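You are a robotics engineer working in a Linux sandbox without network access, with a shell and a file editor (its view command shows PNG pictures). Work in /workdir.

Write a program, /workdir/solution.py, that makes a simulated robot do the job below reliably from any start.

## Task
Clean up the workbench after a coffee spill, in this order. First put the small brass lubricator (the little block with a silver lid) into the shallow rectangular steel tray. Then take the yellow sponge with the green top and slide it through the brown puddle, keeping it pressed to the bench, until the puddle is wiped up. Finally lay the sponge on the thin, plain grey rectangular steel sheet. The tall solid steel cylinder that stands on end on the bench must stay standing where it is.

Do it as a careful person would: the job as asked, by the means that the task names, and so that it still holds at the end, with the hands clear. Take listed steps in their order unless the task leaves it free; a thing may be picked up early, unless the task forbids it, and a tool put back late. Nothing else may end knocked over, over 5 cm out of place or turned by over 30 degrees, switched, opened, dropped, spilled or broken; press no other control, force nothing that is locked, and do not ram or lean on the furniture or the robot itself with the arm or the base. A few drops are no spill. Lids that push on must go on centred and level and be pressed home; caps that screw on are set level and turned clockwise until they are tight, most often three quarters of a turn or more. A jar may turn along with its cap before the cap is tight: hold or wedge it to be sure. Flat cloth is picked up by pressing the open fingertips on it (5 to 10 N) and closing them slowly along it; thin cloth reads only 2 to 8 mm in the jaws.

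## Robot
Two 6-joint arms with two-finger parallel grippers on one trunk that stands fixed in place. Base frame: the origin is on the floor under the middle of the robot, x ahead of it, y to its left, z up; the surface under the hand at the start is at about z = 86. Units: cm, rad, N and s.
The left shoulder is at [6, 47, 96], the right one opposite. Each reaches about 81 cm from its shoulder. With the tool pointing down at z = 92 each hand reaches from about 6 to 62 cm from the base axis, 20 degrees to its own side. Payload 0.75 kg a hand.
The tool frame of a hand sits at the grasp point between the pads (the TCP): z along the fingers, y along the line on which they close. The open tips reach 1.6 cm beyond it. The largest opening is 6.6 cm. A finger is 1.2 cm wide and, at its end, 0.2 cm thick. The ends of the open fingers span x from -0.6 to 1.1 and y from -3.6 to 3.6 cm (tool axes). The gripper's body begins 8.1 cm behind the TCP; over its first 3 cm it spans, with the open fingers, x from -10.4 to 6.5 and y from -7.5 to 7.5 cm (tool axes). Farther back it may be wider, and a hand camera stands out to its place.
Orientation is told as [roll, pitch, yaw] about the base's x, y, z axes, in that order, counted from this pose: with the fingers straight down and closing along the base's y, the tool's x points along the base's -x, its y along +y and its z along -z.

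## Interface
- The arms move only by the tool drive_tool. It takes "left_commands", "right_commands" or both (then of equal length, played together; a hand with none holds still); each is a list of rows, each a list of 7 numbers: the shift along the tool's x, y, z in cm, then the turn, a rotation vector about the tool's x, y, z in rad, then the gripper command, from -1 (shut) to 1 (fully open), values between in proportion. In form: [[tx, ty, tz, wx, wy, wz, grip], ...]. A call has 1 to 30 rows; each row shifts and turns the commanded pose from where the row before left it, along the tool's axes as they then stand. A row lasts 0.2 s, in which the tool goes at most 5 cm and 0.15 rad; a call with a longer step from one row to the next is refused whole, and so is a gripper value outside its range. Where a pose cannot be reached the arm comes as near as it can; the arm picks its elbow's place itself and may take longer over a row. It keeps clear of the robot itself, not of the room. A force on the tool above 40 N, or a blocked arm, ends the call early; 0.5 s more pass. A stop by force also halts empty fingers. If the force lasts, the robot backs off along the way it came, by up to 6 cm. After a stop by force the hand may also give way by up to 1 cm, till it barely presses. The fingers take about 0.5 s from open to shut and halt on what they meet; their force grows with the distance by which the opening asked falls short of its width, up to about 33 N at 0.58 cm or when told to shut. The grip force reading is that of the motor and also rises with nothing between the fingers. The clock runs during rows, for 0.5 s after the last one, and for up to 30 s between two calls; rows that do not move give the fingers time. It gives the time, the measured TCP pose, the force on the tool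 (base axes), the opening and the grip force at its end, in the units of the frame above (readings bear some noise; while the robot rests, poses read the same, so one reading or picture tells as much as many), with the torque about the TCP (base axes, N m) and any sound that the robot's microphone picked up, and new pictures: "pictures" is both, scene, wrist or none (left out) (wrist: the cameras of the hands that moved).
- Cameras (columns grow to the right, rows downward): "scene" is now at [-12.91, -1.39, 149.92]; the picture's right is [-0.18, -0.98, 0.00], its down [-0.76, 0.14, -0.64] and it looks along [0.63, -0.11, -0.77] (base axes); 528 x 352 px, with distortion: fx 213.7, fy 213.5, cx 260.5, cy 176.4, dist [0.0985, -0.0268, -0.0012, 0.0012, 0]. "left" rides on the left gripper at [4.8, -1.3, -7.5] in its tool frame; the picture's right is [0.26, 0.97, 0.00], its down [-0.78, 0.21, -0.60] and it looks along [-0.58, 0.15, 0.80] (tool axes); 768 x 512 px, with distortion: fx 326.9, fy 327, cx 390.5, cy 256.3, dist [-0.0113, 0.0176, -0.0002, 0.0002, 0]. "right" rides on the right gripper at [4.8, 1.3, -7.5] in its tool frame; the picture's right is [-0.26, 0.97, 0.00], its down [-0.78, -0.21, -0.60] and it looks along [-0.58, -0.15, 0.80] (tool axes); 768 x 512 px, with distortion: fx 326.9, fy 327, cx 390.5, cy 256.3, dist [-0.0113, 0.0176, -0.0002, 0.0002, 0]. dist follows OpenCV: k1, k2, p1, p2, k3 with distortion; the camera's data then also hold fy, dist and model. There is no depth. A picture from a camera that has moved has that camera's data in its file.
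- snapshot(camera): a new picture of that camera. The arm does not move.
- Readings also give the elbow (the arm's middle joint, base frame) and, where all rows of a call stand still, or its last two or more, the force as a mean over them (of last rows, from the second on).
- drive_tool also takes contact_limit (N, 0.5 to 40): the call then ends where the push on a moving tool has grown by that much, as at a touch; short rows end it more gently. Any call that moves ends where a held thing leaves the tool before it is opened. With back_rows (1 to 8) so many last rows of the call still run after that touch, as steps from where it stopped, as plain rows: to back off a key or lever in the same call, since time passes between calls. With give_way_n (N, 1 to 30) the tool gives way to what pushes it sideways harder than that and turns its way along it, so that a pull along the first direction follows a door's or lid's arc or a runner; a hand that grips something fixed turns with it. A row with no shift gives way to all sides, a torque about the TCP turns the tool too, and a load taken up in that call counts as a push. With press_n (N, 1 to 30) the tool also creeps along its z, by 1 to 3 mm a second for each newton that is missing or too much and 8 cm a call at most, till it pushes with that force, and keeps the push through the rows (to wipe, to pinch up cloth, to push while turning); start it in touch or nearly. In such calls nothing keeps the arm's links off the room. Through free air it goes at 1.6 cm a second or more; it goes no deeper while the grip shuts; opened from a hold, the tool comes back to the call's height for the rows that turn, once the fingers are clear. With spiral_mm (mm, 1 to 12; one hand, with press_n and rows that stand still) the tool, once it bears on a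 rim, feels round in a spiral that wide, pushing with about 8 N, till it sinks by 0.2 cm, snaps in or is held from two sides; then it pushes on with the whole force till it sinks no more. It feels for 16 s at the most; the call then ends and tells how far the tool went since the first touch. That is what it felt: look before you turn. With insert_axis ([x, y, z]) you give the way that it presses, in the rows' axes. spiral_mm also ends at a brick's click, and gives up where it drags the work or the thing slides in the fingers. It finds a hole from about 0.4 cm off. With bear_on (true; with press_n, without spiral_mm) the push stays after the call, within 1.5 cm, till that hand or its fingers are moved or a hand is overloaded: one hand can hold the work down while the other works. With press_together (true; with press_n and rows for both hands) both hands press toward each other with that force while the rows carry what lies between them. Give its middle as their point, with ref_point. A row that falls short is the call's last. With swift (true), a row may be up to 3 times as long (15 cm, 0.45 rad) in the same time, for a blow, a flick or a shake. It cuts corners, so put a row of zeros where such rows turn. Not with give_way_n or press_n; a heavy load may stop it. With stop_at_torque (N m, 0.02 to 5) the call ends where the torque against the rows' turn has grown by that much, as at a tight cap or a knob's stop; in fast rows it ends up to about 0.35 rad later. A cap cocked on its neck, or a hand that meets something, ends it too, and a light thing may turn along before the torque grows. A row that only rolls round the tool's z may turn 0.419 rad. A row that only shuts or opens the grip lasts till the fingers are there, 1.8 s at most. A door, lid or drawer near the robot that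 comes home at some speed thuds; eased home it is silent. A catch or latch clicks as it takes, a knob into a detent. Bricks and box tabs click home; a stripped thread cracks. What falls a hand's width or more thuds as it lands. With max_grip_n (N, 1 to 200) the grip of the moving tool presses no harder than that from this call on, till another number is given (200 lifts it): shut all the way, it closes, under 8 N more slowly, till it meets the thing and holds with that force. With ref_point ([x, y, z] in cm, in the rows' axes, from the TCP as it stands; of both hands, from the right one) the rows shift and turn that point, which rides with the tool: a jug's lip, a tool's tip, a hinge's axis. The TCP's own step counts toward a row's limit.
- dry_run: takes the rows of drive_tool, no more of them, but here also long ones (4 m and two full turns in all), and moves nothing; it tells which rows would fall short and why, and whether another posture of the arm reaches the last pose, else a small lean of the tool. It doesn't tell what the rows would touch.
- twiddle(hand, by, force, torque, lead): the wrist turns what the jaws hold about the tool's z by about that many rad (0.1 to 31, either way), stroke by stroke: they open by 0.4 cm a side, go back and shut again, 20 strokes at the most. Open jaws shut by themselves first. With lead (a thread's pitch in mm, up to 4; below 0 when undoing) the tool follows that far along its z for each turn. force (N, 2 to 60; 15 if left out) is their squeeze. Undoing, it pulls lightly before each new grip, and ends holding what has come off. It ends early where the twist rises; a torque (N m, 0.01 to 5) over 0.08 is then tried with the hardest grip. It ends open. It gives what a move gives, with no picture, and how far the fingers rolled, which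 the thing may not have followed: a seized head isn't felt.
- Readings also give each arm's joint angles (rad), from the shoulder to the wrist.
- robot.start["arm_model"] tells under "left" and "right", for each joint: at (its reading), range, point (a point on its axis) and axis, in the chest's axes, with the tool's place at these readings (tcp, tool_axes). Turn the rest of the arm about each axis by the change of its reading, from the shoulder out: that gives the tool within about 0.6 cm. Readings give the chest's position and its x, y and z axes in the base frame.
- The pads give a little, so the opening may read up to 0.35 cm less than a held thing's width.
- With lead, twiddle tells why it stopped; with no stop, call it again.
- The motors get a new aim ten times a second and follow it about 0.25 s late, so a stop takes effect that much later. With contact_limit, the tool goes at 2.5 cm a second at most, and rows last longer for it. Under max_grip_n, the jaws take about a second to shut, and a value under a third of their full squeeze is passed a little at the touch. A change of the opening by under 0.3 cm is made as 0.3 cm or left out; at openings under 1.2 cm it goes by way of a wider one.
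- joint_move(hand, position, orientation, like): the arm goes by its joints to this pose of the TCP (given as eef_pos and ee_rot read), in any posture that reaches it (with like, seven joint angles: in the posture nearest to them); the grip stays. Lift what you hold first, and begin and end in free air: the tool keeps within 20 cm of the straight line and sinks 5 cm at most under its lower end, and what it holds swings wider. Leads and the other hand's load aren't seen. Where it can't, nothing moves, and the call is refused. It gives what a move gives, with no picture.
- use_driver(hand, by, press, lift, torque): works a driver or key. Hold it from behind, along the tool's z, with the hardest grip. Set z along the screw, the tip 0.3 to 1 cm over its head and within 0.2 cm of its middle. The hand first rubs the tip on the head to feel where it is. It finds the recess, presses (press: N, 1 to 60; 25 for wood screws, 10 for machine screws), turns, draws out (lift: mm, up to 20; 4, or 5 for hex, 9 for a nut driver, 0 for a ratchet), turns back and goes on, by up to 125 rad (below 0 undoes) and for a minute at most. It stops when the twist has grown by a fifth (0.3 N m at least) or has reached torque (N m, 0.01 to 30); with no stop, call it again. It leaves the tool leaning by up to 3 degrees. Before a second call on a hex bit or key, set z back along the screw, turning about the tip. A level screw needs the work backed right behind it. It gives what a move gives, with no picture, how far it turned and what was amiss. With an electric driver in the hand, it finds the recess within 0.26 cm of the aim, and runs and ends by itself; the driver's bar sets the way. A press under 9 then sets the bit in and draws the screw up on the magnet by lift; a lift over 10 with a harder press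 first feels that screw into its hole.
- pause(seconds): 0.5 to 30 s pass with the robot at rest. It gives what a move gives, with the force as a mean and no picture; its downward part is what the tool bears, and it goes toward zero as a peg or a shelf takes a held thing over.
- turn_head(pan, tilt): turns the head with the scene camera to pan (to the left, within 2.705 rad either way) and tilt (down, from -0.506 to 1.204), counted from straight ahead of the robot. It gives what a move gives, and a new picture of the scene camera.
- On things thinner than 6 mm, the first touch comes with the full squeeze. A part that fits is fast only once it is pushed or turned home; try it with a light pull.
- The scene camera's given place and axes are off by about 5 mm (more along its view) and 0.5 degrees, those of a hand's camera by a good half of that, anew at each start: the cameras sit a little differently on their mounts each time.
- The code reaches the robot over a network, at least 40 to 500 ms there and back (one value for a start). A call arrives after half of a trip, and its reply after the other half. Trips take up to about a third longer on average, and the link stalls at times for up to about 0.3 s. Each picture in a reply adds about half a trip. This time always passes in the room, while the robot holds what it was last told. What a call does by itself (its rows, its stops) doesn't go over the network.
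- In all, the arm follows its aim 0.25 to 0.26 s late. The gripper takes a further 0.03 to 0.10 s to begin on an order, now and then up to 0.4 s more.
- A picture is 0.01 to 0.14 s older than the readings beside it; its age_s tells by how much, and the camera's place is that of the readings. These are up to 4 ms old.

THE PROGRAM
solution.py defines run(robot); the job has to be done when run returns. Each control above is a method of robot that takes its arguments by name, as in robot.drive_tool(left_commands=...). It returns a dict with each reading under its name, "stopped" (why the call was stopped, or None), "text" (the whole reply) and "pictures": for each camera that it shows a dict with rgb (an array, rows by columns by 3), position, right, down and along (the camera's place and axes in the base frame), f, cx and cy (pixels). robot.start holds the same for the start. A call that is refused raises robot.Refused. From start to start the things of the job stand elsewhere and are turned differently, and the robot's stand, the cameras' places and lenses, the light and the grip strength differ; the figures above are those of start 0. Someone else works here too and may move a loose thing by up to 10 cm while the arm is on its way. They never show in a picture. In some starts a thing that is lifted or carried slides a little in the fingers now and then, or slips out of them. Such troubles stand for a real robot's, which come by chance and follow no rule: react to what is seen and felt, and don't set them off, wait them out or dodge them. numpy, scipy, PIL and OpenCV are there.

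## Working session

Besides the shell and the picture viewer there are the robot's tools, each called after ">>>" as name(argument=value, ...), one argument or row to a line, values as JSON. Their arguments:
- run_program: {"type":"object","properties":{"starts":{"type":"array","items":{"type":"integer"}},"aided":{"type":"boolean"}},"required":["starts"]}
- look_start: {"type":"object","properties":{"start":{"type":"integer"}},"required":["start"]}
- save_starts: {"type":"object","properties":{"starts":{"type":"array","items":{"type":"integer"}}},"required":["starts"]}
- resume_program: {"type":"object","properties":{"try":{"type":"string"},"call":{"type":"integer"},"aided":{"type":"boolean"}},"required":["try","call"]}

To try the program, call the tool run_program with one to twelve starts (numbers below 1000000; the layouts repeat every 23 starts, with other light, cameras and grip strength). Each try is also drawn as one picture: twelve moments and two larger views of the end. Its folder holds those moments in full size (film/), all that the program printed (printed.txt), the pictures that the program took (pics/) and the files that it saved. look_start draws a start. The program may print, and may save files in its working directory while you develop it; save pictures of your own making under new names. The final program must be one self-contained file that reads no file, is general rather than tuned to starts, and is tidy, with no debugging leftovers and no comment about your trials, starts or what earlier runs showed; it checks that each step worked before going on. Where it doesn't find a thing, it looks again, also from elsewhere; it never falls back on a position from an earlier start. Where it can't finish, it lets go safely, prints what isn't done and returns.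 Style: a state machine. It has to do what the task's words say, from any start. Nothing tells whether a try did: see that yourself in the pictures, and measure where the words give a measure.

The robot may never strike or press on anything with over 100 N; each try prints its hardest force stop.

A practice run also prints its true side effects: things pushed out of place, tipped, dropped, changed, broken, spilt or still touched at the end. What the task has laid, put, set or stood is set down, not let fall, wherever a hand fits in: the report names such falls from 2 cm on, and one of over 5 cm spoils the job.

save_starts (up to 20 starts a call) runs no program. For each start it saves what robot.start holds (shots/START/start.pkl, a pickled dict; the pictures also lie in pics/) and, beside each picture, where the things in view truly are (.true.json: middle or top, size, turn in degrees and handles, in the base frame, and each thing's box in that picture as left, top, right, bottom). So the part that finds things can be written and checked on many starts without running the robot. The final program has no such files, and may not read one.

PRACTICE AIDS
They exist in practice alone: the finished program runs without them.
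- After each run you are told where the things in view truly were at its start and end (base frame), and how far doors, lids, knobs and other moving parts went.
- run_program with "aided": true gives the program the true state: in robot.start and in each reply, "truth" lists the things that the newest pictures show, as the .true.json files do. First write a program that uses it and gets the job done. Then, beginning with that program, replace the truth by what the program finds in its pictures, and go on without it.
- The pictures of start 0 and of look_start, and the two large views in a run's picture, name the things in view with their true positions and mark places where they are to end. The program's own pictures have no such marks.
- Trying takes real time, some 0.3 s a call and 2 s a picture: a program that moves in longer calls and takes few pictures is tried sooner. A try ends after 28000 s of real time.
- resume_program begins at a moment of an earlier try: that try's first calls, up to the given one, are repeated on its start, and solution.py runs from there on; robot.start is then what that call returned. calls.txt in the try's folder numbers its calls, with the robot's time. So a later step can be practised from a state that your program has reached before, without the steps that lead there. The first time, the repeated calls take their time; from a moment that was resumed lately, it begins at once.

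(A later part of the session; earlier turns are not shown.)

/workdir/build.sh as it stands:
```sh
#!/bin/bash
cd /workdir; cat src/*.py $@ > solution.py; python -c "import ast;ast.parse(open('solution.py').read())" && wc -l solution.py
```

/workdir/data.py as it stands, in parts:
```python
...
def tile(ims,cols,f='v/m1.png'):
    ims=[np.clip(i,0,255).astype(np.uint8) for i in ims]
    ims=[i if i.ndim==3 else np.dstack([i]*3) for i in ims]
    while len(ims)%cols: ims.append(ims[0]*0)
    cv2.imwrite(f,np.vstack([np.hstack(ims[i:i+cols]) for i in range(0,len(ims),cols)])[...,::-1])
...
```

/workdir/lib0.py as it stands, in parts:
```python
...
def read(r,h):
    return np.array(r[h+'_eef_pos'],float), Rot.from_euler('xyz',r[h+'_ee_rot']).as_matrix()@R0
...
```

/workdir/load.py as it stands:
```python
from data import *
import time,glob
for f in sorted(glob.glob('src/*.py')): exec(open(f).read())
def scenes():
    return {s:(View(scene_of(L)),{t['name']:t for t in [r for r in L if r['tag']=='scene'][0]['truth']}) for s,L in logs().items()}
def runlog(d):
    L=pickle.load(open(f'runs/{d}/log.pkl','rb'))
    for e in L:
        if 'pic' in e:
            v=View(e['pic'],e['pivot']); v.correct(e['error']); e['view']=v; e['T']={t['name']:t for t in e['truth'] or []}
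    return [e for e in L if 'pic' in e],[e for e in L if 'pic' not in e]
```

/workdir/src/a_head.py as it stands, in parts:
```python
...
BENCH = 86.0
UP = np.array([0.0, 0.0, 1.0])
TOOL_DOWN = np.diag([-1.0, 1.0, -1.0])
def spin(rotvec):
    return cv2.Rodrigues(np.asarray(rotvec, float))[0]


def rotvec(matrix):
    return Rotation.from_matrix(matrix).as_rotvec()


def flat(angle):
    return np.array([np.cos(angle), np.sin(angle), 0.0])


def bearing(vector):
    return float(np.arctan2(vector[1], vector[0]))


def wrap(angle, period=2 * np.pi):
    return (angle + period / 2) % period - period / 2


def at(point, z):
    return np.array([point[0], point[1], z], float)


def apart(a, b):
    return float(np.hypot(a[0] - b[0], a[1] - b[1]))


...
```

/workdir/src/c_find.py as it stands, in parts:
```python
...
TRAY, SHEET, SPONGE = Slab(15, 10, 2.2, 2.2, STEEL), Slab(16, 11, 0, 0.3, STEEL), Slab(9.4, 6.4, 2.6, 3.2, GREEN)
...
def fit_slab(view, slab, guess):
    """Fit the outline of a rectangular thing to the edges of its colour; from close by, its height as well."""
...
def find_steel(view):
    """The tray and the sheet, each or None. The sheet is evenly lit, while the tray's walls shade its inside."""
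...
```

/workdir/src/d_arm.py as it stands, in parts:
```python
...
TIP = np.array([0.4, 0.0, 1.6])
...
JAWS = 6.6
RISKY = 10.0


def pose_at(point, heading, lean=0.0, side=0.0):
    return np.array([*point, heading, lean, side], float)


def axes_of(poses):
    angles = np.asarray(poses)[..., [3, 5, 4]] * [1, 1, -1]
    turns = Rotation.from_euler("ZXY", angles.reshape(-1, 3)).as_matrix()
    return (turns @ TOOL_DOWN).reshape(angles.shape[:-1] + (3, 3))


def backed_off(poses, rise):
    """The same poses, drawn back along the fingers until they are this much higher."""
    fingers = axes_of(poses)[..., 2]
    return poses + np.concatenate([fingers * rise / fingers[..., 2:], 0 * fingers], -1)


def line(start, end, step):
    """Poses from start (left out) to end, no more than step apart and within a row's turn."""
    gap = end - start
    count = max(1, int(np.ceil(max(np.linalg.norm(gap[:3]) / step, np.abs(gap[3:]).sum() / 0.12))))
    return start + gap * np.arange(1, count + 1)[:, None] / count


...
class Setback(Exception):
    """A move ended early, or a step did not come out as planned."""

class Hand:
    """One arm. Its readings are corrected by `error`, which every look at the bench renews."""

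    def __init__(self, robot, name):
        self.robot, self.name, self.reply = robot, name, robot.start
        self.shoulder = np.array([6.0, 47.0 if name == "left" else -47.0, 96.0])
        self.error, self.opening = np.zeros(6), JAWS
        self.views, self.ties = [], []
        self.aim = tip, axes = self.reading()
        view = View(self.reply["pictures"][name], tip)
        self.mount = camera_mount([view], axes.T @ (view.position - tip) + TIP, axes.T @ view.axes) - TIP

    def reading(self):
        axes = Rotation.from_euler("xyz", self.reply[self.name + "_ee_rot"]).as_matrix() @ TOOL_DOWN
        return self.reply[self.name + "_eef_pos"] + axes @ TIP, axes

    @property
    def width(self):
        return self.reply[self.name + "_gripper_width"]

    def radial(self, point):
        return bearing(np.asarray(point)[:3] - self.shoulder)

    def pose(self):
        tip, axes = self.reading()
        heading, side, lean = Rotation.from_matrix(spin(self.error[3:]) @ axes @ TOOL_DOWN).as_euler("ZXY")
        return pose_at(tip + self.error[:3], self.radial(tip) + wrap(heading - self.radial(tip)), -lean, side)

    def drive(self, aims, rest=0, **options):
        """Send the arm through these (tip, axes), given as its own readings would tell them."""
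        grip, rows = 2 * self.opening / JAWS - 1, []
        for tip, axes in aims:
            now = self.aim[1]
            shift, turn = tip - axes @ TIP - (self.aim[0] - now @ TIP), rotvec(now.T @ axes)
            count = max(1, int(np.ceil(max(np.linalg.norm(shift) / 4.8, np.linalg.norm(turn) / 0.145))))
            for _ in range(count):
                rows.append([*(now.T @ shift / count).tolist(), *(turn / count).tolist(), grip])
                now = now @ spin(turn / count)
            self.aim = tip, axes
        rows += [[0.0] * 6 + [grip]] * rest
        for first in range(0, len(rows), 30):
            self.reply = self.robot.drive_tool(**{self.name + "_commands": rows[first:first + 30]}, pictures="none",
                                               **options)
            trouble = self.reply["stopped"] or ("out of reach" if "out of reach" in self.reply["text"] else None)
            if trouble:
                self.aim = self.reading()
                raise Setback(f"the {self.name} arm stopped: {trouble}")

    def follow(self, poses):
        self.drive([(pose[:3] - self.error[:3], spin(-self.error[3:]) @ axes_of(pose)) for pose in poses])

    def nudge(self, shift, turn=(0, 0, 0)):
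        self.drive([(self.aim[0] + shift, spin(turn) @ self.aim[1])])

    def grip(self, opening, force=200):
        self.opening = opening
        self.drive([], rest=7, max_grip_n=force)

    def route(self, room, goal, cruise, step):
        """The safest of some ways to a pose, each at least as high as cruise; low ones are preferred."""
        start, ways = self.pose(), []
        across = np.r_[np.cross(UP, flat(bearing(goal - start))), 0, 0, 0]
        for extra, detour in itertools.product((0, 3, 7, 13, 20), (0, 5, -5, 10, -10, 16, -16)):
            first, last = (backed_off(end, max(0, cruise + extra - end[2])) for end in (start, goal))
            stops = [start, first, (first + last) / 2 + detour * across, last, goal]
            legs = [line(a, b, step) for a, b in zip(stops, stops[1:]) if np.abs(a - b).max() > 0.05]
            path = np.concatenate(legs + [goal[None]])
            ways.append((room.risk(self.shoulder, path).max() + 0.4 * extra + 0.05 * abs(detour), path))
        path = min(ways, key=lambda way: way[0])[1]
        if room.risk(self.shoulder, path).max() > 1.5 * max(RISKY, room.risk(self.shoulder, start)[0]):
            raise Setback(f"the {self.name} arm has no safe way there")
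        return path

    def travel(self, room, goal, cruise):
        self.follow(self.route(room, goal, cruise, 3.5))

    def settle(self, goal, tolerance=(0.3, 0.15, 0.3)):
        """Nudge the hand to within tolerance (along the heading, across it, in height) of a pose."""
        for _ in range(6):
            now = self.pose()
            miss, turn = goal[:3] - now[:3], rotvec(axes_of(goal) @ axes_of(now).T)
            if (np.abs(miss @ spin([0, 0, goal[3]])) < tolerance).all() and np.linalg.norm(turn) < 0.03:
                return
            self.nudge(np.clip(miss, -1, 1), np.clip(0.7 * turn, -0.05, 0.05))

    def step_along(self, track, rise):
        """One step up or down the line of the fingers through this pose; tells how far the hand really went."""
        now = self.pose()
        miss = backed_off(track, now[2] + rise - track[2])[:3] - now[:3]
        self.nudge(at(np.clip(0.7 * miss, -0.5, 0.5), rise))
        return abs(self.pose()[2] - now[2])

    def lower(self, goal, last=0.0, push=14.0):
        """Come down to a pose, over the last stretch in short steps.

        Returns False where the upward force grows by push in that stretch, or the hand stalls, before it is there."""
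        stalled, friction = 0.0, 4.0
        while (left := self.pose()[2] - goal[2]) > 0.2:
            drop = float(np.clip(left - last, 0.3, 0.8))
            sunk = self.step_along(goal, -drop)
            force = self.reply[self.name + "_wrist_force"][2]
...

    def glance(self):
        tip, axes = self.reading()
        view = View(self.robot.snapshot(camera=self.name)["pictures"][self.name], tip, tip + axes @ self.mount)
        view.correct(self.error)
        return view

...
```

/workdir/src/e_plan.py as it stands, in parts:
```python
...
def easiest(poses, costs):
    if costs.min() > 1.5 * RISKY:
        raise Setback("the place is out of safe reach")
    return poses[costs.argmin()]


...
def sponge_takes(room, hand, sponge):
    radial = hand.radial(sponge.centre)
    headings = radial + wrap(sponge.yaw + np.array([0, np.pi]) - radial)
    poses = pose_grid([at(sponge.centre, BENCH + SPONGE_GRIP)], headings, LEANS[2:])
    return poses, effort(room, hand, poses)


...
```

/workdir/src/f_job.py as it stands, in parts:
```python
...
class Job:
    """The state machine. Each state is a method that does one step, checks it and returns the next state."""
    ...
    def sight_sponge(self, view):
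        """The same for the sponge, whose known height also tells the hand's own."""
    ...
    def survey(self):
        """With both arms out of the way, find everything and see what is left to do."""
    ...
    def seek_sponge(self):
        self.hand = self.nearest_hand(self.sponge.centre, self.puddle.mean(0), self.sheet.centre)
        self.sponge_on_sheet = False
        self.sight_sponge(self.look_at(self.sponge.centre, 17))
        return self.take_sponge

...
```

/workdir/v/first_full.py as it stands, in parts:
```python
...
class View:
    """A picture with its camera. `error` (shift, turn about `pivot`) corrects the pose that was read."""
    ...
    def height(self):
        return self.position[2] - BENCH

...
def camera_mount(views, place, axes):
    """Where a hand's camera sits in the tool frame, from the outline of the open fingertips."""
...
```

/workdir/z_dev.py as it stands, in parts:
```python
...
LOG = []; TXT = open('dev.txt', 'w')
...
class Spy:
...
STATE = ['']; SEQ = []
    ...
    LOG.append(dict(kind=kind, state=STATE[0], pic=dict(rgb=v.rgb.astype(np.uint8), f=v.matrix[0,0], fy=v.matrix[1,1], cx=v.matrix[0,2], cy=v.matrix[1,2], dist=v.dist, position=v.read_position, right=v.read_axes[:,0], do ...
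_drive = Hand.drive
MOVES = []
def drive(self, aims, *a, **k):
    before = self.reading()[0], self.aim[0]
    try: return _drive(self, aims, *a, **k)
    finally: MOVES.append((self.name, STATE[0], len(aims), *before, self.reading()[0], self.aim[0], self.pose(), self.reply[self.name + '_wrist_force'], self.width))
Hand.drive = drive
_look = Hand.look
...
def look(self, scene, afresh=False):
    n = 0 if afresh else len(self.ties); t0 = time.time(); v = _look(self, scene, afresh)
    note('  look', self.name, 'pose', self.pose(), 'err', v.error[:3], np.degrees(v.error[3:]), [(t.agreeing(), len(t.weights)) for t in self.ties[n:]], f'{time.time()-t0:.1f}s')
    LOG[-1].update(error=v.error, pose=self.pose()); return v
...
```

```bash
cd /workdir && mkdir -p old && cp -r src old/src_v1 && python - <<'E'
s=open('src/d_arm.py').read()
a=s.index('class Hand:'); b=s.index('    def route(self')
s=s[:a]+'''class Hand:
    """One arm. Its readings are corrected by `error`, which every look at the bench renews.

    The soft joints trail their command. `lead` is how far each is driven ahead to make up for its friction, and
    `sag` (shift, turn) is what then still lies between the aim and the hand."""

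    def __init__(self, robot, name):
        self.robot, self.name, self.reply = robot, name, robot.start
        self.model = robot.start["arm_model"][name]
        self.shoulder = np.array([6.0, 47.0 if name == "left" else -47.0, 96.0])
        self.error, self.opening = np.zeros(6), JAWS
        self.views, self.ties = [], []
        self.start_afresh()
        tip, axes = self.reading()
        view = View(self.reply["pictures"][name], tip)
        self.mount = camera_mount([view], axes.T @ (view.position - tip) + TIP, axes.T @ view.axes) - TIP

    def start_afresh(self):
        self.aim = self.sent = self.reading()
        self.lead, self.sag = np.zeros(7), np.zeros(6)

    def reading(self):
        axes = Rotation.from_euler("xyz", self.reply[self.name + "_ee_rot"]).as_matrix() @ TOOL_DOWN
        return self.reply[self.name + "_eef_pos"] + axes @ TIP, axes

    @property
    def width(self):
        return self.reply[self.name + "_gripper_width"]

    @property
    def squeeze(self):
        return self.reply[self.name + "_grasp_force"]

    def radial(self, point):
        return bearing(np.asarray(point)[:3] - self.shoulder)

    def pose(self):
        tip, axes = shifted(self.reading(), self.error)
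        heading, side, lean = Rotation.from_matrix(axes @ TOOL_DOWN).as_euler("ZXY")
        return pose_at(tip, self.radial(tip) + wrap(heading - self.radial(tip)), -lean, side)

    def jacobian(self, angles):
        """How the fingertips shift and turn with each joint."""
        tip = self.model["tcp"] + TIP @ self.model["tool_axes"]
        points, axes = np.array([*self.model["point"], tip]), np.array(self.model["axis"])
        for k, change in enumerate(angles - self.model["at"]):
            turn = spin(axes[k] * change)
            points[k + 1:] = points[k] + (points[k + 1:] - points[k]) @ turn.T
            axes[k + 1:] = axes[k + 1:] @ turn.T
        return np.r_[np.cross(axes, points[-1] - points[:-1]).T, axes.T]

    def steps_to(self, tip, axes):
        """The rows, less their grip, that take the commanded pose there."""
        now, steps = self.sent[1], []
        shift, turn = tip - axes @ TIP - (self.sent[0] - now @ TIP), rotvec(now.T @ axes)
        count = max(1, int(np.ceil(max(np.linalg.norm(shift) / 4.8, np.linalg.norm(turn) / 0.145))))
        for _ in range(count):
            steps.append([*(now.T @ shift / count).tolist(), *(turn / count).tolist()])
            now = now @ spin(turn / count)
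        self.sent = tip, axes
        return steps

    def drive(self, steps, **options):
        rows = [step + [2 * self.opening / JAWS - 1] for step in steps]
        for first in range(0, len(rows), 30):
            self.reply = self.robot.drive_tool(**{self.name + "_commands": rows[first:first + 30]}, pictures="none",
                                               **options)
            trouble = self.reply["stopped"] or ("out of reach" if "out of reach" in self.reply["text"] else None)
            if trouble:
                self.start_afresh()
                raise Setback(f"the {self.name} arm stopped: {trouble}")

    def follow(self, poses):
        angles, steps = np.array(self.reply[self.name + "_joint angles"]), []
        for pose in poses:
            aim = shifted(shifted((pose[:3], axes_of(pose)), -self.error), self.sag)
            jacobian = self.jacobian(angles)
            turns = np.linalg.pinv(jacobian, 1e-3) @ offset(self.aim, aim)
            friction = FRICTION + FRICTION_PER_REACH * apart(pose, self.shoulder)
            lead = np.clip(self.lead + 20 * turns, -friction, friction)
            if not steps and np.abs(lead - self.lead).max() > 0.004:
                steps += self.steps_to(*shifted(self.aim, jacobian @ lead))
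            angles += turns
            steps += self.steps_to(*shifted(aim, self.jacobian(angles) @ lead))
            self.aim, self.lead = aim, lead
        self.drive(steps)
        self.sag += np.clip(0.75 * (offset(self.reading(), self.aim) - self.sag), -MOST_CHANGE, MOST_CHANGE)

    def grip(self, opening, force=200, rows=7):
        self.opening = opening
        self.drive([[0.0] * 6] * rows, max_grip_n=force)

'''+s[b:]
a=s.index('    def settle(self'); b=s.index('    def glance(self')
s=s[:a]+'''    def miss(self, goal):
        """How far the fingertips are from a pose: along its heading, across it, and in height."""
        return np.abs((goal - self.pose())[:3] @ spin([0, 0, goal[3]]))

    def settle(self, goal, tolerance=(0.3, 0.15, 0.3)):
        for _ in range(6):
            if (self.miss(goal) < tolerance).all() and np.abs(wrap(goal - self.pose())[3:]).max() < 0.02:
                return
            self.follow([goal])

    def lower(self, goal, step=0.7, give=0.9):
        """Come straight down to a pose; False if something holds the hand back by give before it is there."""
        free = self.sag[2]
        for pose in [*line(backed_off(goal, self.pose()[2] - goal[2]), goal, step), goal, goal]:
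            self.follow([pose])
            if free - self.sag[2] > give:
                return False
            if self.pose()[2] < goal[2] + 0.15:
                break
        return True

    def rise(self, height, step=1.5):
        """Draw the hand back along its fingers until it is this high."""
        start = self.pose()
        if height > start[2] + 0.2:
            self.glide(line(start, backed_off(start, height - start[2]), step), 1)

    def glide(self, path, stretch=3):
        """Follow a path a few poses at a time, so that the sag is made up for on the way."""
        for first in range(0, len(path), stretch):
            self.follow(path[first:first + stretch])

'''+s[b:]
s=s.replace('''RISKY = 10.0
''','''RISKY = 10.0
FRICTION = np.array([3.0, 0.0, 0.0, 7.0, 2.7, 3.0, 3.0]) / 1000
FRICTION_PER_REACH = np.array([0, 0.38, 0, 0, 0, 0, 0]) / 1000
MOST_CHANGE = np.array([0.8, 0.8, 0.8, 0.03, 0.03, 0.03])
''')
s=s.replace('''def backed_off(''','''def shifted(frame, change):
    """A (point, axes) pair after a change (shift, turn)."""
    return frame[0] + change[:3], spin(change[3:]) @ frame[1]


def offset(start, end):
    return np.r_[end[0] - start[0], rotvec(end[1] @ start[1].T)]


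def backed_off(''')
open('src/d_arm.py','w').write(s)
E
python - <<'E'
import pickle,numpy as np
d=pickle.load(open('/workdir/shots/0/start.pkl','rb'))
m=d['arm_model']['left']; print(np.array(m['tool_axes'])); print(type(m['tcp']),type(m['at']))
E
cat > e_fr.py <<'E'

def run(robot):
    robot = Spy(robot); job = Job(robot); out = open('exp.txt', 'w')
    try:
        job.block_in_tray = True; job.survey(); job.seek_sponge(); h = job.hand
        goal = easiest(*sponge_takes(job.room, h, job.sponge))
        for reach, turn in ((0, 0), (0, 1.3), (18, 0)):
            g = backed_off(goal, 9); g[3] = h.radial(g) + turn; g[:3] += reach * flat(h.radial(g))
            h.travel(job.room, g, BENCH + 7); print('travel', (h.pose() - g), file=out); h.settle(g); print('settle', h.pose() - g, file=out)
            Rm = spin([0, 0, g[3]]); p = g.copy()
            for name, way in (('z', -UP), ('across', flat(g[3] + np.pi / 2)), ('along', flat(g[3]))):
                E = []
                for step, n in ((.5, 4), (-.5, 4), (.3, 1), (-.3, 1), (.1, 1), (-.1, 2), (.1, 1)):
                    for i in range(n):
                        p[:3] += step * way; h.follow([p]); E.append((h.pose() - p)[:3] @ Rm)
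                print(name, np.round(np.array(E).T * 100).astype(int), sep='\n', file=out, flush=True)
    except Exception: traceback.print_exc()
E
python - <<'E'
s=open('/workdir/z_dev.py').read()
s=s.replace('''_drive = Hand.drive
MOVES = []
def drive(self, aims, *a, **k):
    before = self.reading()[0], self.aim[0]
    try: return _drive(self, aims, *a, **k)
    finally: MOVES.append((self.name, STATE[0], len(aims), *before, self.reading()[0], self.aim[0], self.pose(), self.reply[self.name + '_wrist_force'], self.width))
Hand.drive = drive''','''_drive = Hand.drive
MOVES = []
def drive(self, aims, *a, **k):
    before = self.reading()[0], self.aim[0]
    try: return _drive(self, aims, *a, **k)
    finally: MOVES.append((self.name, STATE[0], len(aims), *before, self.reading()[0], self.aim[0], self.pose(), self.reply[self.name + '_wrist_force'], self.width, self.squeeze, self.sag.copy()))
Hand.drive = drive''')
open('/workdir/z_dev.py','w').write(s)
E
./build.sh z_dev.py e_fr.py
```

```text
[[-1.      0.0012  0.0042]
 [ 0.0013  0.9999  0.0115]
 [-0.0042  0.0115 -0.9999]]
<class 'list'> <class 'list'>
1259 solution.py
```

>>> run_program(
  starts=[54],
  aided=true,
)

```text
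start 54: the program ran to its end; ended at 142 s after 135 calls; force stops 0; side effects: sponge was laid on the spill, not wiped over it; picture: runs/018_start54/film.png
truly, at the start (base frame, cm): brass lubricator middle [34.8, -4.4, 87.5], turned 23.0 degrees; steel parts tray middle [45.1, -29.0, 87.1], turned -127.0 degrees; sponge middle [41.9, 22.0, 87.6]; steel tender panel middle [55.0, 14.0, 86.1], turned -90.0 degrees; steel billet middle [58.9, -35.4, 93.0], turned 89.0 degrees; 15 mm spanner middle [52.0, -4.5, 86.4], turned -88.0 degrees; new change gear middle [65.0, -10.0, 86.6], turned -90.0 degrees; sanding block middle [55.5, 29.5, 87.5], turned -2.0 degrees; top tool chest drawer middle [41.6, -29.0, 66.5], slid to 0.0 (shut 0.0, open 37.5)
truly, at the end (base frame, cm): brass lubricator middle [34.8, -4.4, 87.5], turned 23.0 degrees; steel parts tray middle [45.1, -29.0, 87.1], turned -127.0 degrees; sponge middle [41.9, 22.0, 87.6]; steel tender panel middle [55.0, 14.0, 86.1], turned -90.0 degrees; steel billet middle [58.9, -35.4, 93.0], turned 89.0 degrees; oily eccentric middle [68.0, 12.0, 86.8], turned -40.0 degrees; sooty clack valve middle [68.4, 21.2, 87.8], turned -60.0 degrees; sanding block middle [55.5, 29.5, 87.5], turned -2.0 degrees; bath timer middle [75.8, 15.5, 91.2], turned to 0.0 degrees (shut 0.0, open 180.0); 15 mm spanner middle [52.0, -4.5, 86.4], turned -88.0 degrees; cleaning fluid bottle middle [75.0, 29.5, 91.5], turned -80.0 degrees; bronze bush middle [63.0, 38.0, 88.2], slid to 0.0 (shut 0.0, open 1.3); gear with a started bush middle [63.0, 38.0, 87.0], turned -90.0 degrees; bath lid middle [84.9, 11.0, 100.1], turned to -0.0 degrees (shut 0.0, open 105.0); new change gear middle [65.0, -10.0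, 86.6], turned -90.0 degrees; bronze bush middle [63.0, 47.0, 88.2], slid to 0.0 (shut 0.0, open 1.3)
truly, parts that move: top tool chest drawer slides from 0 (shut) to 375 (open) mm: 0 at the start, 0 to 0 on the way, 0 at the end; bronze bush slides from 0 (shut) to 13 (open) mm: 0 at the start, 0 to 0 on the way, 0 at the end; spoke's cross strip turns from 0 (shut) to 360 (open) degrees: 0 at the start, 0 to 0 on the way, 0 at the end; mesh rig crank turns from 0 (shut) to 360 (open) degrees: 0 at the start, 0 to 0 on the way, 0 at the end; bath timer turns from 0 (shut) to 180 (open) degrees: 0 at the start, 0 to 0 on the way, 0 at the end; bath lid turns from 0 (shut) to 105 (open) degrees: -0 at the start, -0 to -0 on the way, -0 at the end
```

```bash
cd /workdir && cat runs/018_start54/printed.txt runs/018_start54/exp.txt
```

```text
travel [-0.03  0.02 -0.2  -0.   -0.01 -0.  ]
settle [-0.03  0.02 -0.2  -0.   -0.01 -0.  ]
z
[[ -5  -6  -7   3   8   6   3   0  -7  -1  -3   4  -4  10]
 [ -7  -6  -2  -5  10   4  -4  -6   1   5  -7  10   7 -15]
 [ -7  14   3   3 -12   4   1  -4  11  -4   4  -9  -3  15]]
across
[[ -3 -11   2  -6   4   0  -5   0   6   6   1  -7  10   2]
 [ -7   5   2  -1   2   3   0   0  -8   2  -3   5  -5  -8]
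 [  7  -8   6 -20   3   3  -4  -1  14  -3  -3  -6  18  11]]
along
[[-11   5  -6   4  -9  11  -2  15 -16  -3   2  -4   0   3]
 [  6  -6   6 -12  24   4  -2  -3  -5   0  -4  -3   7  -5]
 [ -7  -9   2  10 -17  -5   5  -9   3  10  16  -4 -10  -4]]
travel [ 0.01 -0.1   0.14 -0.    0.   -0.  ]
settle [ 0.01 -0.1   0.14 -0.    0.   -0.  ]
z
[[  2   2   3   5  -7   6  -8   6  -6   0   3 -11  -6   6]
 [  3   9   8  -6 -12  -4   2  -4   9   0  -4   5  -8   5]
 [ -3  -2   3   1   2  -4 -17   1  -3  11  10 -25  -1   4]]
across
[[  9  10   4  -3 -23   1  -4   2  17   0  -1  -9  -5  -3]
 [  0   6   3   6  -2   0 -10   6  -4  -4  12  -6  -3   4]
 [ -4   3   3  -2  23   6  -5   6 -24   5 -14  17   7  -8]]
along
[[ 12   0  -7   8   7  -3   2 -14   5   2  -2  10  -5   5]
 [ -5  -9  -2   4  -2  16  -1  -1  -7   1  -2  -8  17 -10]
 [ 12  16 -15  -3 -14 -16   3   4  25  -5   0   4 -22  25]]
travel [-0.09  0.04 -0.62 -0.   -0.01 -0.  ]
settle [ 0.04 -0.01  0.25 -0.   -0.   -0.  ]
z
[[ -2  -2  -6   9   3   3  -1   2  -2  -4   9 -24  11   9]
 [  7   1  -6   6   1   0  -7  -2   6  -6   0   0   0   0]
 [ -9 -41  -5  25 -19 -20  33 -14  12 -11   7 -17   5   0]]
across
[[  8 -23   9   5   2  -2  -5  13  -7  -8  -1   3  -7  -6]
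 [ -4   0  11  -2   2  -5   6   8 -11  -4  10 -12   6  -4]
 [ 17 -47  33   4  -6  -8  -1  33  -7 -22   2   9 -36  33]]
along
[[  1  10  21  -9   7  -8  -3  -4  -5  10  -3   4   1  -8]
 [ -3   6  -4  -1  16  -6   8  -4  -4  -3  11   5  -4  -4]
 [  7  -6   8 -12  -5   5   6  -5   2  -3   4  29 -12 -10]]
```

```bash
cd /workdir && cat > t31.py <<'E'
from load import *
for s,(v,T) in scenes().items():
    t=T['sponge']; c=np.array(t['corners']); e=[c[(i+1)%4]-c[i] for i in range(4)]; e=max(e,key=lambda x:np.hypot(*x[:2])); yaw=bearing(e)
    cen=np.array(t['centre']); rad=bearing(cen-[6,47,0]); sh=T['steel tender panel']
    print(s,cen[:2],'reach %.0f'%apart(cen,[6,47]),'rel %.0f'%np.degrees(wrap(yaw-rad,np.pi)),'sheet',sh['centre'][:2],'reach %.0f'%apart(sh['centre'],[6,47]), 'rel %.0f'%np.degrees(wrap(find_steel(v)[1].yaw-bearing(np.array(sh['centre'])-[6,47,0]),np.pi)))
E
python t31.py
```

```text
0 [38.  23.9] reach 39 rel -5 sheet [54.1, 16.4] reach 57 rel -59
1 [33.7 17.5] reach 40 rel 89 sheet [51.1, 16.1] reach 55 rel 38
2 [44.1 19.7] reach 47 rel -57 sheet [57.1, 10.1] reach 63 rel -52
3 [29.   8.6] reach 45 rel -13 sheet [51.3, 13.1] reach 57 rel 40
4 [44.1 32.9] reach 41 rel -58 sheet [55.0, 19.0] reach 56 rel -61
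5 [34.5 20.4] reach 39 rel 53 sheet [52.7, 21.1] reach 53 rel 21
6 [34.6 31. ] reach 33 rel -47 sheet [56.9, 21.2] reach 57 rel -68
7 [30.1 27. ] reach 31 rel -10 sheet [52.7, 18.2] reach 55 rel 31
8 [41.9 22. ] reach 44 rel -53 sheet [55.0, 14.0] reach 59 rel -56
9 [39.  29.7] reach 37 rel 51 sheet [55.0, 25.3] reach 54 rel -73
10 [43.8 16.9] reach 48 rel 40 sheet [55.0, 9.0] reach 62 rel -52
11 [38.1 23.6] reach 40 rel -41 sheet [54.0, 18.5] reach 56 rel 29
12 [28.3 30.8] reach 28 rel -70 sheet [53.5, 13.8] reach 58 rel 38
13 [30.1 14.9] reach 40 rel -36 sheet [55.0, 14.0] reach 59 rel -56
14 [34.3 36.8] reach 30 rel -71 sheet [57.2, 20.3] reach 58 rel 27
15 [36.  22.2] reach 39 rel -27 sheet [55.0, 9.0] reach 62 rel -52
16 [33.6 18.9] reach 39 rel -71 sheet [60.0, 14.0] reach 63 rel -59
17 [35.2 17.9] reach 41 rel -46 sheet [60.1, 17.1] reach 62 rel 26
18 [36.8 29.8] reach 35 rel -65 sheet [53.5, 14.2] reach 58 rel 31
19 [27.7 22.6] reach 33 rel 89 sheet [53.6, 11.2] reach 60 rel 55
20 [38.  19.9] reach 42 rel 72 sheet [55.0, 14.0] reach 59 rel -56
21 [40.9 19.9] reach 44 rel -46 sheet [55.0, 14.0] reach 59 rel -55
22 [27.6 22.3] reach 33 rel -12 sheet [55.3, 17.4] reach 58 rel 32
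```

```bash
cd /workdir && cat > e_dip.py <<'E'

def run(robot):
    robot = Spy(robot); job = Job(robot); out = open('exp.txt', 'w'); R = []
    def truth():
        t = [t for t in robot.last.get('truth', []) if t['name'] == 'sponge'][0]
        return f"c{t['centre'][2]-86:.1f}/t{t['top_z']-86:.1f}"
    try:
        job.block_in_tray = True; job.survey(); job.seek_sponge(); h = job.hand
        for rise in (9, 3.5):
            goal = easiest(*sponge_takes(job.room, h, job.sponge))
            h.travel(job.room, backed_off(goal, rise), BENCH + 4.3); h.settle(backed_off(goal, rise)); job.sight_sponge(h.look(job.scene))
        for trial, off in enumerate([0, .1, -.1, .2, -.2, 0, .15, -.15, .3, -.3] * 2):
            STATE[0] = f'{trial}'
            def target():
                g = goal.copy(); g[:3] = at(job.sponge.centre, BENCH + 0.9); g[3] += wrap(job.sponge.yaw - g[3], np.pi); return g
            g = target(); h.settle(backed_off(g, 3.4)); job.sight_sponge(h.glance())
            g = target(); side = flat(g[3] + np.pi / 2); g[:3] += off * side
            h.settle(backed_off(g, 2.9), (0.3, 0.06, 0.25)); E = []
            for z in (2.9, 2.0, 1.3, 0.6, 0):
                if z < 2.9: h.follow([backed_off(g, z)])
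                E.append(round(float((h.pose() - g)[:3] @ side), 2))
            v = h.glance(); f = fit_slab(v, SPONGE, job.sponge)
            print(f'{off:+.2f}', E, f'tip {h.pose()[2]-86:.1f}', truth(), f'fit {(f.centre - h.pose()[:3]) @ side:+.2f} z{f.centre[2]-86:.1f} s{f.score:.2f}', end=' | ', file=out)
            E = []; p = h.pose()
            for z in (0.7, 1.4, 2.1, 2.8, 3.5):
                h.follow([backed_off(p, z)]); E.append(round(float((h.pose() - p)[:3] @ side), 2))
                if z in (1.4, 3.5): h.glance(); E.append(truth())
            print(E, file=out, flush=True)
    except Exception: traceback.print_exc()
    pickle.dump(LOG, open('log.pkl', 'wb'))
E
./build.sh z_dev.py e_dip.py
```

```text
1272 solution.py
```

>>> run_program(
  starts=[0,1,54],
  aided=true,
)

```text
start 0: the program ran to its end; ended at 110 s after 106 calls; force stops 0; side effects: sponge was laid on the spill, not wiped over it; picture: runs/019_start0/film.png
truly, at the start (base frame, cm): brass lubricator middle [39.1, -15.4, 87.5], turned 62.0 degrees; steel parts tray middle [55.6, -27.6, 87.1], turned -18.0 degrees; sponge middle [38.0, 23.9, 87.6]; steel tender panel middle [54.1, 16.4, 86.1], turned -90.0 degrees; steel billet middle [34.6, -42.6, 93.0], turned -75.0 degrees; 15 mm spanner middle [52.0, -4.5, 86.4], turned -88.0 degrees; new change gear middle [65.0, -10.0, 86.6], turned -90.0 degrees; sanding block middle [55.5, 29.5, 87.5], turned -2.0 degrees; top tool chest drawer middle [41.6, -29.0, 66.5], slid to 0.0 (shut 0.0, open 37.5); mesh rig crank middle [61.0, -44.1, 90.0], turned to 0.0 degrees (shut 0.0, open 360.0)
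truly, at the end (base frame, cm): brass lubricator middle [39.1, -15.4, 87.5], turned 62.0 degrees; steel parts tray middle [55.6, -27.6, 87.1], turned -18.0 degrees; sponge middle [38.2, 22.9, 89.3]; steel tender panel middle [54.1, 16.4, 86.1], turned -90.0 degrees; steel billet middle [34.6, -42.6, 93.0], turned -75.0 degrees; sanding block middle [55.5, 29.5, 87.5], turned -2.0 degrees; bronze bush middle [63.0, 38.0, 88.2], slid to 0.0 (shut 0.0, open 1.3); gear with a started bush middle [63.0, 38.0, 87.0], turned -90.0 degrees; sooty clack valve middle [68.4, 21.2, 87.8], turned -60.0 degrees; 15 mm spanner middle [52.0, -4.5, 86.4], turned -88.0 degrees; oily eccentric middle [68.0, 12.0, 86.8], turned -40.0 degrees; bronze bush middle [63.0, 47.0, 88.2], slid to 0.0 (shut 0.0, open 1.3); hammer middle [51.5, 66.0, 87.6], turned -88.0 degrees; gear with a started bush middle [63.0, 47.0, 87.0], turned -90.0 degrees; mesh rig crank middle [61.0, -44.1, 90.0], turned to 0.0 degrees (shut 0.0, open 360.0); cleaning fluid bottle middle [75.0, 29.5, 91.5], turned -80.0 degrees
truly, parts that move: top tool chest drawer slides from 0 (shut) to 375 (open) mm: 0 at the start, 0 to 0 on the way, 0 at the end; mesh rig crank turns from 0 (shut) to 360 (open) degrees: 0 at the start, 0 to 0 on the way, 0 at the end; bronze bush slides from 0 (shut) to 13 (open) mm: 0 at the start, 0 to 0 on the way, 0 at the end; spoke's cross strip turns from 0 (shut) to 360 (open) degrees: 0 at the start, 0 to 0 on the way, 0 at the end
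Traceback (most recent call last):
  File "solution.py", line 1258, in run
    g = target(); h.settle(backed_off(g, 3.4)); job.sight_sponge(h.glance())
                                                ~~~~~~~~~~~~~~~~^^^^^^^^^^^^
  File "solution.py", line 995, in sight_sponge
    raise Setback("the sponge is gone")
<run_path>.Setback: the sponge is gone

start 1: the program ran to its end; ended at 94 s after 89 calls; force stops 0; side effects: sponge was laid on the spill, not wiped over it; picture: runs/019_start1/film.png
truly, at the start (base frame, cm): brass lubricator middle [30.2, -11.0, 87.5], turned -165.0 degrees; steel parts tray middle [45.4, -21.7, 87.1], turned -177.0 degrees; sponge middle [33.7, 17.5, 87.6]; steel tender panel middle [51.1, 16.1, 86.1], turned -176.0 degrees; steel billet middle [45.1, -44.6, 93.0], turned -54.0 degrees; 15 mm spanner middle [52.0, -4.5, 86.4], turned -88.0 degrees; sanding block middle [55.5, 29.5, 87.5], turned -2.0 degrees
truly, at the end (base frame, cm): brass lubricator middle [30.2, -11.0, 87.5], turned -165.0 degrees; steel parts tray middle [45.4, -21.7, 87.1], turned -177.0 degrees; sponge middle [33.9, 17.7, 89.3]; steel tender panel middle [51.1, 16.1, 86.1], turned -176.0 degrees; steel billet middle [45.1, -44.6, 93.0], turned -54.0 degrees; sanding block middle [55.5, 29.5, 87.5], turned -2.0 degrees; 15 mm spanner middle [52.0, -4.5, 86.4], turned -88.0 degrees; oily eccentric middle [68.0, 12.0, 86.8], turned -40.0 degrees; sooty clack valve middle [68.4, 21.3, 87.8], turned -60.0 degrees; mesh rig crank middle [61.0, -44.1, 90.0], turned to 0.0 degrees (shut 0.0, open 360.0); bronze bush middle [63.0, 38.0, 88.2], slid to 0.0 (shut 0.0, open 1.3); gear with a started bush middle [63.0, 38.0,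 87.0], turned -90.0 degrees; new change gear middle [65.0, -10.0, 86.6], turned -90.0 degrees; bronze bush middle [63.0, 47.0, 88.2], slid to 0.0 (shut 0.0, open 1.3); gear with a started bush middle [63.0, 47.0, 87.0], turned -90.0 degrees; bath timer middle [75.8, 15.5, 91.2], turned to 0.0 degrees (shut 0.0, open 180.0)
truly, parts that move: bronze bush slides from 0 (shut) to 13 (open) mm: 0 at the start, 0 to 0 on the way, 0 at the end; spoke's cross strip turns from 0 (shut) to 360 (open) degrees: 0 at the start, 0 to 0 on the way, 0 at the end; mesh rig crank turns from 0 (shut) to 360 (open) degrees: 0 at the start, 0 to 0 on the way, 0 at the end; bath timer turns from 0 (shut) to 180 (open) degrees: 0 at the start, 0 to 0 on the way, 0 at the end
Traceback (most recent call last):
  File "solution.py", line 1258, in run
    g = target(); h.settle(backed_off(g, 3.4)); job.sight_sponge(h.glance())
                                                ~~~~~~~~~~~~~~~~^^^^^^^^^^^^
  File "solution.py", line 995, in sight_sponge
    raise Setback("the sponge is gone")
<run_path>.Setback: the sponge is gone

start 54: the program ran to its end; ended at 50 s after 56 calls; force stops 0; side effects: sponge was laid on the spill, not wiped over it; picture: runs/019_start54/film.png
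truly, at the start (base frame, cm): brass lubricator middle [34.8, -4.4, 87.5], turned 23.0 degrees; steel parts tray middle [45.1, -29.0, 87.1], turned -127.0 degrees; sponge middle [41.9, 22.0, 87.6]; steel tender panel middle [55.0, 14.0, 86.1], turned -90.0 degrees; steel billet middle [58.9, -35.4, 93.0], turned 89.0 degrees; 15 mm spanner middle [52.0, -4.5, 86.4], turned -88.0 degrees; new change gear middle [65.0, -10.0, 86.6], turned -90.0 degrees; sanding block middle [55.5, 29.5, 87.5], turned -2.0 degrees; top tool chest drawer middle [41.6, -29.0, 66.5], slid to 0.0 (shut 0.0, open 37.5)
truly, at the end (base frame, cm): brass lubricator middle [34.8, -4.4, 87.5], turned 23.0 degrees; steel parts tray middle [45.1, -29.0, 87.1], turned -127.0 degrees; sponge middle [42.3, 20.9, 89.3]; steel tender panel middle [55.0, 14.0, 86.1], turned -90.0 degrees; steel billet middle [58.9, -35.4, 93.0], turned 89.0 degrees; sanding block middle [55.5, 29.5, 87.5], turned -2.0 degrees; gear with a started bush middle [63.0, 38.0, 87.0], turned -90.0 degrees; sooty clack valve middle [68.4, 21.2, 87.8], turned -60.0 degrees; oily eccentric middle [68.0, 12.0, 86.8], turned -40.0 degrees; 15 mm spanner middle [52.0, -4.5, 86.4], turned -88.0 degrees; bronze bush middle [63.0, 47.0, 88.2], slid to 0.0 (shut 0.0, open 1.3); gear with a started bush middle [63.0, 47.0, 87.0], turned -90.0 degrees; cleaning fluid bottle middle [75.0, 29.5, 91.5], turned -80.0 degrees; cleaning fluid cap middle [75.0, 29.5, 96.6], turned -80.0 degrees; hammer middle [51.5, 66.0, 87.6], turned -88.0 degrees; bath timer middle [75.8, 15.5, 91.2], turned to 0.0 degrees (shut 0.0, open 180.0)
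truly, parts that move: top tool chest drawer slides from 0 (shut) to 375 (open) mm: 0 at the start, 0 to 0 on the way, 0 at the end; bronze bush slides from 0 (shut) to 13 (open) mm: 0 at the start, 0 to 0 on the way, 0 at the end; spoke's cross strip turns from 0 (shut) to 360 (open) degrees: 0 at the start, 0 to 0 on the way, 0 at the end; mesh rig crank turns from 0 (shut) to 360 (open) degrees: 0 at the start, 0 to 0 on the way, 0 at the end; bath timer turns from 0 (shut) to 180 (open) degrees: 0 at the start, 0 to 0 on the way, 0 at the end
Traceback (most recent call last):
  File "solution.py", line 1258, in run
    g = target(); h.settle(backed_off(g, 3.4)); job.sight_sponge(h.glance())
                                                ~~~~~~~~~~~~~~~~^^^^^^^^^^^^
  File "solution.py", line 995, in sight_sponge
    raise Setback("the sponge is gone")
<run_path>.Setback: the sponge is gone
```

```bash
cd /workdir && for s in 0 1 54; do cat runs/019_start$s/printed.txt; tr -d "'," < runs/019_start$s/exp.txt; echo; done
```

```text
Traceback (most recent call last):
  File "solution.py", line 1258, in run
    g = target(); h.settle(backed_off(g, 3.4)); job.sight_sponge(h.glance())
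                                                ~~~~~~~~~~~~~~~~^^^^^^^^^^^^
  File "solution.py", line 995, in sight_sponge
    raise Setback("the sponge is gone")
<run_path>.Setback: the sponge is gone
+0.00 [0.04 -0.0 0.06 0.06 -0.02] tip 0.9 c1.6/t3.2 fit +0.07 z3.2 s0.60 | [0.01 0.01 c1.6/t3.2 0.01 0.07 -0.1 c1.6/t3.2]
+0.10 [0.01 -0.07 0.04 -0.11 0.05] tip 0.7 c1.6/t3.2 fit -0.07 z3.3 s0.53 | [0.01 0.03 c1.6/t3.2 0.12 0.06 0.03 c2.2/t4.4]
-0.10 [-0.04 0.02 -0.11 -0.02 0.03] tip 0.8 c1.6/t3.2 fit -0.05 z2.9 s0.57 | [-0.04 0.11 c1.6/t3.2 0.03 0.04 -0.04 c1.6/t3.2]
+0.20 [-0.04 -0.04 0.05 0.01 -0.01] tip 0.9 c1.6/t3.2 fit +0.04 z3.3 s0.53 | [0.02 0.07 c1.6/t3.2 -0.09 -0.01 0.02 c2.1/t4.3]
-0.20 [-0.01 -0.02 0.01 -0.05 -0.02] tip 0.8 c1.6/t3.2 fit +0.02 z2.5 s0.65 | [-0.03 -0.0 c1.6/t3.2 -0.03 -0.0 0.0 c1.6/t3.2]
+0.00 [0.1 -0.06 0.01 0.08 -0.08] tip 0.7 c3.3/t6.5 fit -0.40 z4.0 s0.03 | [-0.07 0.03 c3.3/t6.5 0.01 0.09 -0.13 c3.3/t6.5]

Traceback (most recent call last):
  File "solution.py", line 1258, in run
    g = target(); h.settle(backed_off(g, 3.4)); job.sight_sponge(h.glance())
                                                ~~~~~~~~~~~~~~~~^^^^^^^^^^^^
  File "solution.py", line 995, in sight_sponge
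    raise Setback("the sponge is gone")
<run_path>.Setback: the sponge is gone
+0.00 [-0.03 0.03 -0.02 -0.04 0.07] tip 0.9 c1.6/t3.2 fit -0.04 z3.2 s0.66 | [-0.1 -0.06 c1.6/t3.2 0.15 0.03 0.1 c2.3/t4.7]
+0.10 [0.01 0.06 -0.09 0.04 -0.03] tip 0.8 c1.6/t3.2 fit +0.02 z2.8 s0.66 | [0.07 0.01 c1.6/t3.2 -0.04 -0.01 -0.03 c1.6/t3.2]
-0.10 [0.04 -0.01 0.03 -0.08 -0.02] tip 0.8 c1.6/t3.2 fit -0.00 z3.2 s0.65 | [0.01 0.12 c1.6/t3.2 0.02 -0.05 -0.06 c2.2/t4.4]
+0.20 [0.04 0.03 -0.04 0.05 -0.07] tip 0.9 c1.6/t3.2 fit +0.07 z2.5 s0.61 | [0.01 0.04 c1.6/t3.2 -0.07 -0.01 0.01 c1.6/t3.2]
-0.20 [-0.0 0.03 -0.01 0.07 -0.05] tip 0.7 c3.3/t6.5 fit +1.07 z2.4 s0.01 | [0.01 0.0 c3.3/t6.5 -0.03 0.04 -0.01 c3.3/t6.5]

Traceback (most recent call last):
  File "solution.py", line 1258, in run
    g = target(); h.settle(backed_off(g, 3.4)); job.sight_sponge(h.glance())
                                                ~~~~~~~~~~~~~~~~^^^^^^^^^^^^
  File "solution.py", line 995, in sight_sponge
    raise Setback("the sponge is gone")
<run_path>.Setback: the sponge is gone
+0.00 [-0.01 -0.02 0.08 0.07 -0.05] tip 0.9 c1.6/t3.2 fit +0.07 z3.2 s0.59 | [0.16 0.08 c1.6/t3.2 0.08 -0.05 -0.09 c1.6/t3.2]
+0.10 [-0.06 -0.05 0.03 -0.01 -0.07] tip 0.9 c1.6/t3.2 fit +0.05 z3.3 s0.60 | [0.1 0.01 c1.6/t3.2 -0.02 0.01 0.01 c1.6/t3.2]
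-0.10 [0.04 0.01 0.05 0.11 -0.05] tip 0.8 c3.5/t6.9 fit +1.71 z3.1 s0.13 | [-0.08 0.03 c3.3/t6.5 0.06 -0.02 0.08 c3.3/t6.5]
```

```bash
cd /workdir && python - <<'E'
from data import *
L=[e for e in pickle.load(open('runs/019_start1/log.pkl','rb')) if 'pic' in e and e['state'] in('0','2','4')]
print(len(L))
ims=[L[i]['pic']['rgb'][:400,130:642] for i in (0,1,2,3,7,9)]
tile(ims,3)
E
```

```text
12
```

View /workdir/v/m1.png

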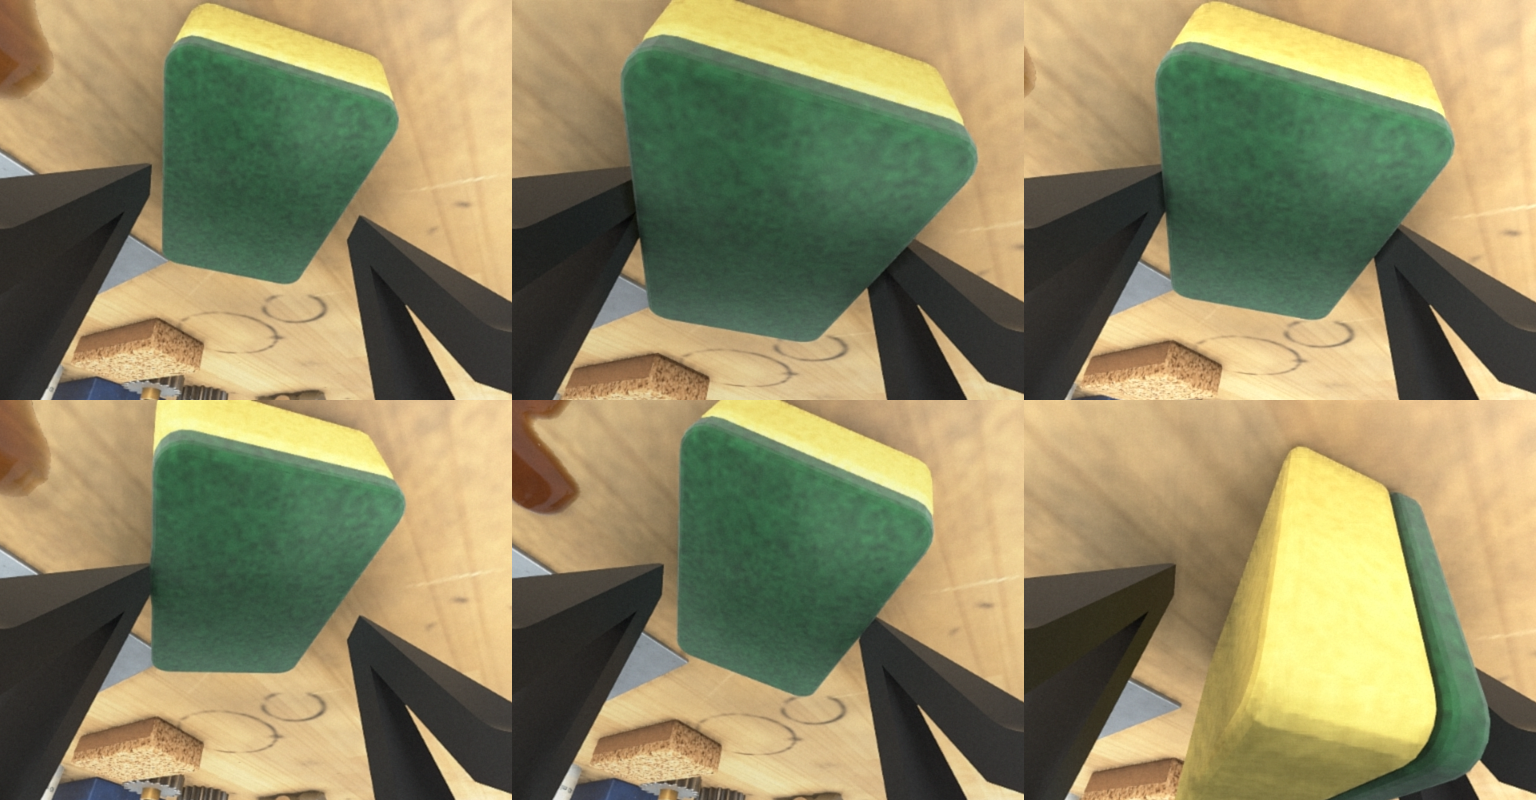

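```bash
cd /workdir
cat > e_top.py <<'E'

# (turn from long axis, opening, tip height, closed opening, force)
CONFIGS = [(0, 4.8, 2.2, 2.6, 200), (0, 4.8, 1.7, 2.6, 200), (0, 4.8, 1.7, 1.5, 200), (1.57, 6.6, 2.0, 3.5, 200), (1.57, 6.6, 1.6, 2.5, 200), (1.57, 5.0, 1.6, 1.5, 200), (0, 4.0, 1.5, 0, 9), (1.57, 6.6, 1.5, 0, 9)]
def run(robot):
    robot = Spy(robot); job = Job(robot); out = open('exp.txt', 'w'); ims = []
    _d = Hand.drive
    def tolerant(self, *a, **k):
        try: _d(self, *a, **k)
        except Setback as e:
            if 'left the tool' not in str(e): raise
            print('STOP', end=' ', file=out)
    Hand.drive = tolerant
    def show(tag, keep=False):
        h = job.hand; F = h.reply['left_wrist_force'][2]
        r = robot.snapshot(camera='left'); t = [t for t in r.get('truth', []) if t['name'] == 'sponge'][0]
        if keep: ims.append(cv2.resize(r['pictures']['left']['rgb'], (300, 200), interpolation=cv2.INTER_AREA))
        print(f"{tag}[{h.pose()[2]-86:.1f} w{h.width:.1f} g{h.squeeze:.0f} F{F:.0f} c{t['centre'][2]-86:.1f} t{t['top_z']-86:.1f}]", end=' ', file=out, flush=True)
    try:
        job.block_in_tray = True; job.survey(); job.seek_sponge(); h = job.hand
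        for turn, opening, tip, closed, force in CONFIGS:
            print('\n', turn, opening, tip, closed, force, end=': ', file=out)
            h.opening = opening
            for rise in (8, 3):
                r = h.radial(job.sponge.centre)
                g = pose_at(at(job.sponge.centre, BENCH + tip), r + wrap(job.sponge.yaw + turn - r, np.pi), 0.15)
                h.travel(job.room, backed_off(g, rise), BENCH + 4.3); h.settle(backed_off(g, rise)); job.sight_sponge(h.look(job.scene))
            h.lower(g, give=3); show('down', True)
            h.grip(closed, force); show('shut', True)
            h.rise(BENCH + tip + 2, 0.7); show('up'); h.rise(BENCH + tip + 3.5); h.grip(closed, force, 10); show('up', True)
            h.lower(backed_off(g, 3.0 - tip)); h.grip(opening); show('open', True); h.rise(BENCH + 6); show('clear')
    except Exception: traceback.print_exc(file=out)
    ims += [ims[0] * 0] * (-len(ims) % 4)
    cv2.imwrite('mont.png', np.vstack([np.hstack(ims[i:i + 4]) for i in range(0, len(ims), 4)])[..., ::-1])
E
./build.sh z_dev.py e_top.py
```

```text
1275 solution.py
```

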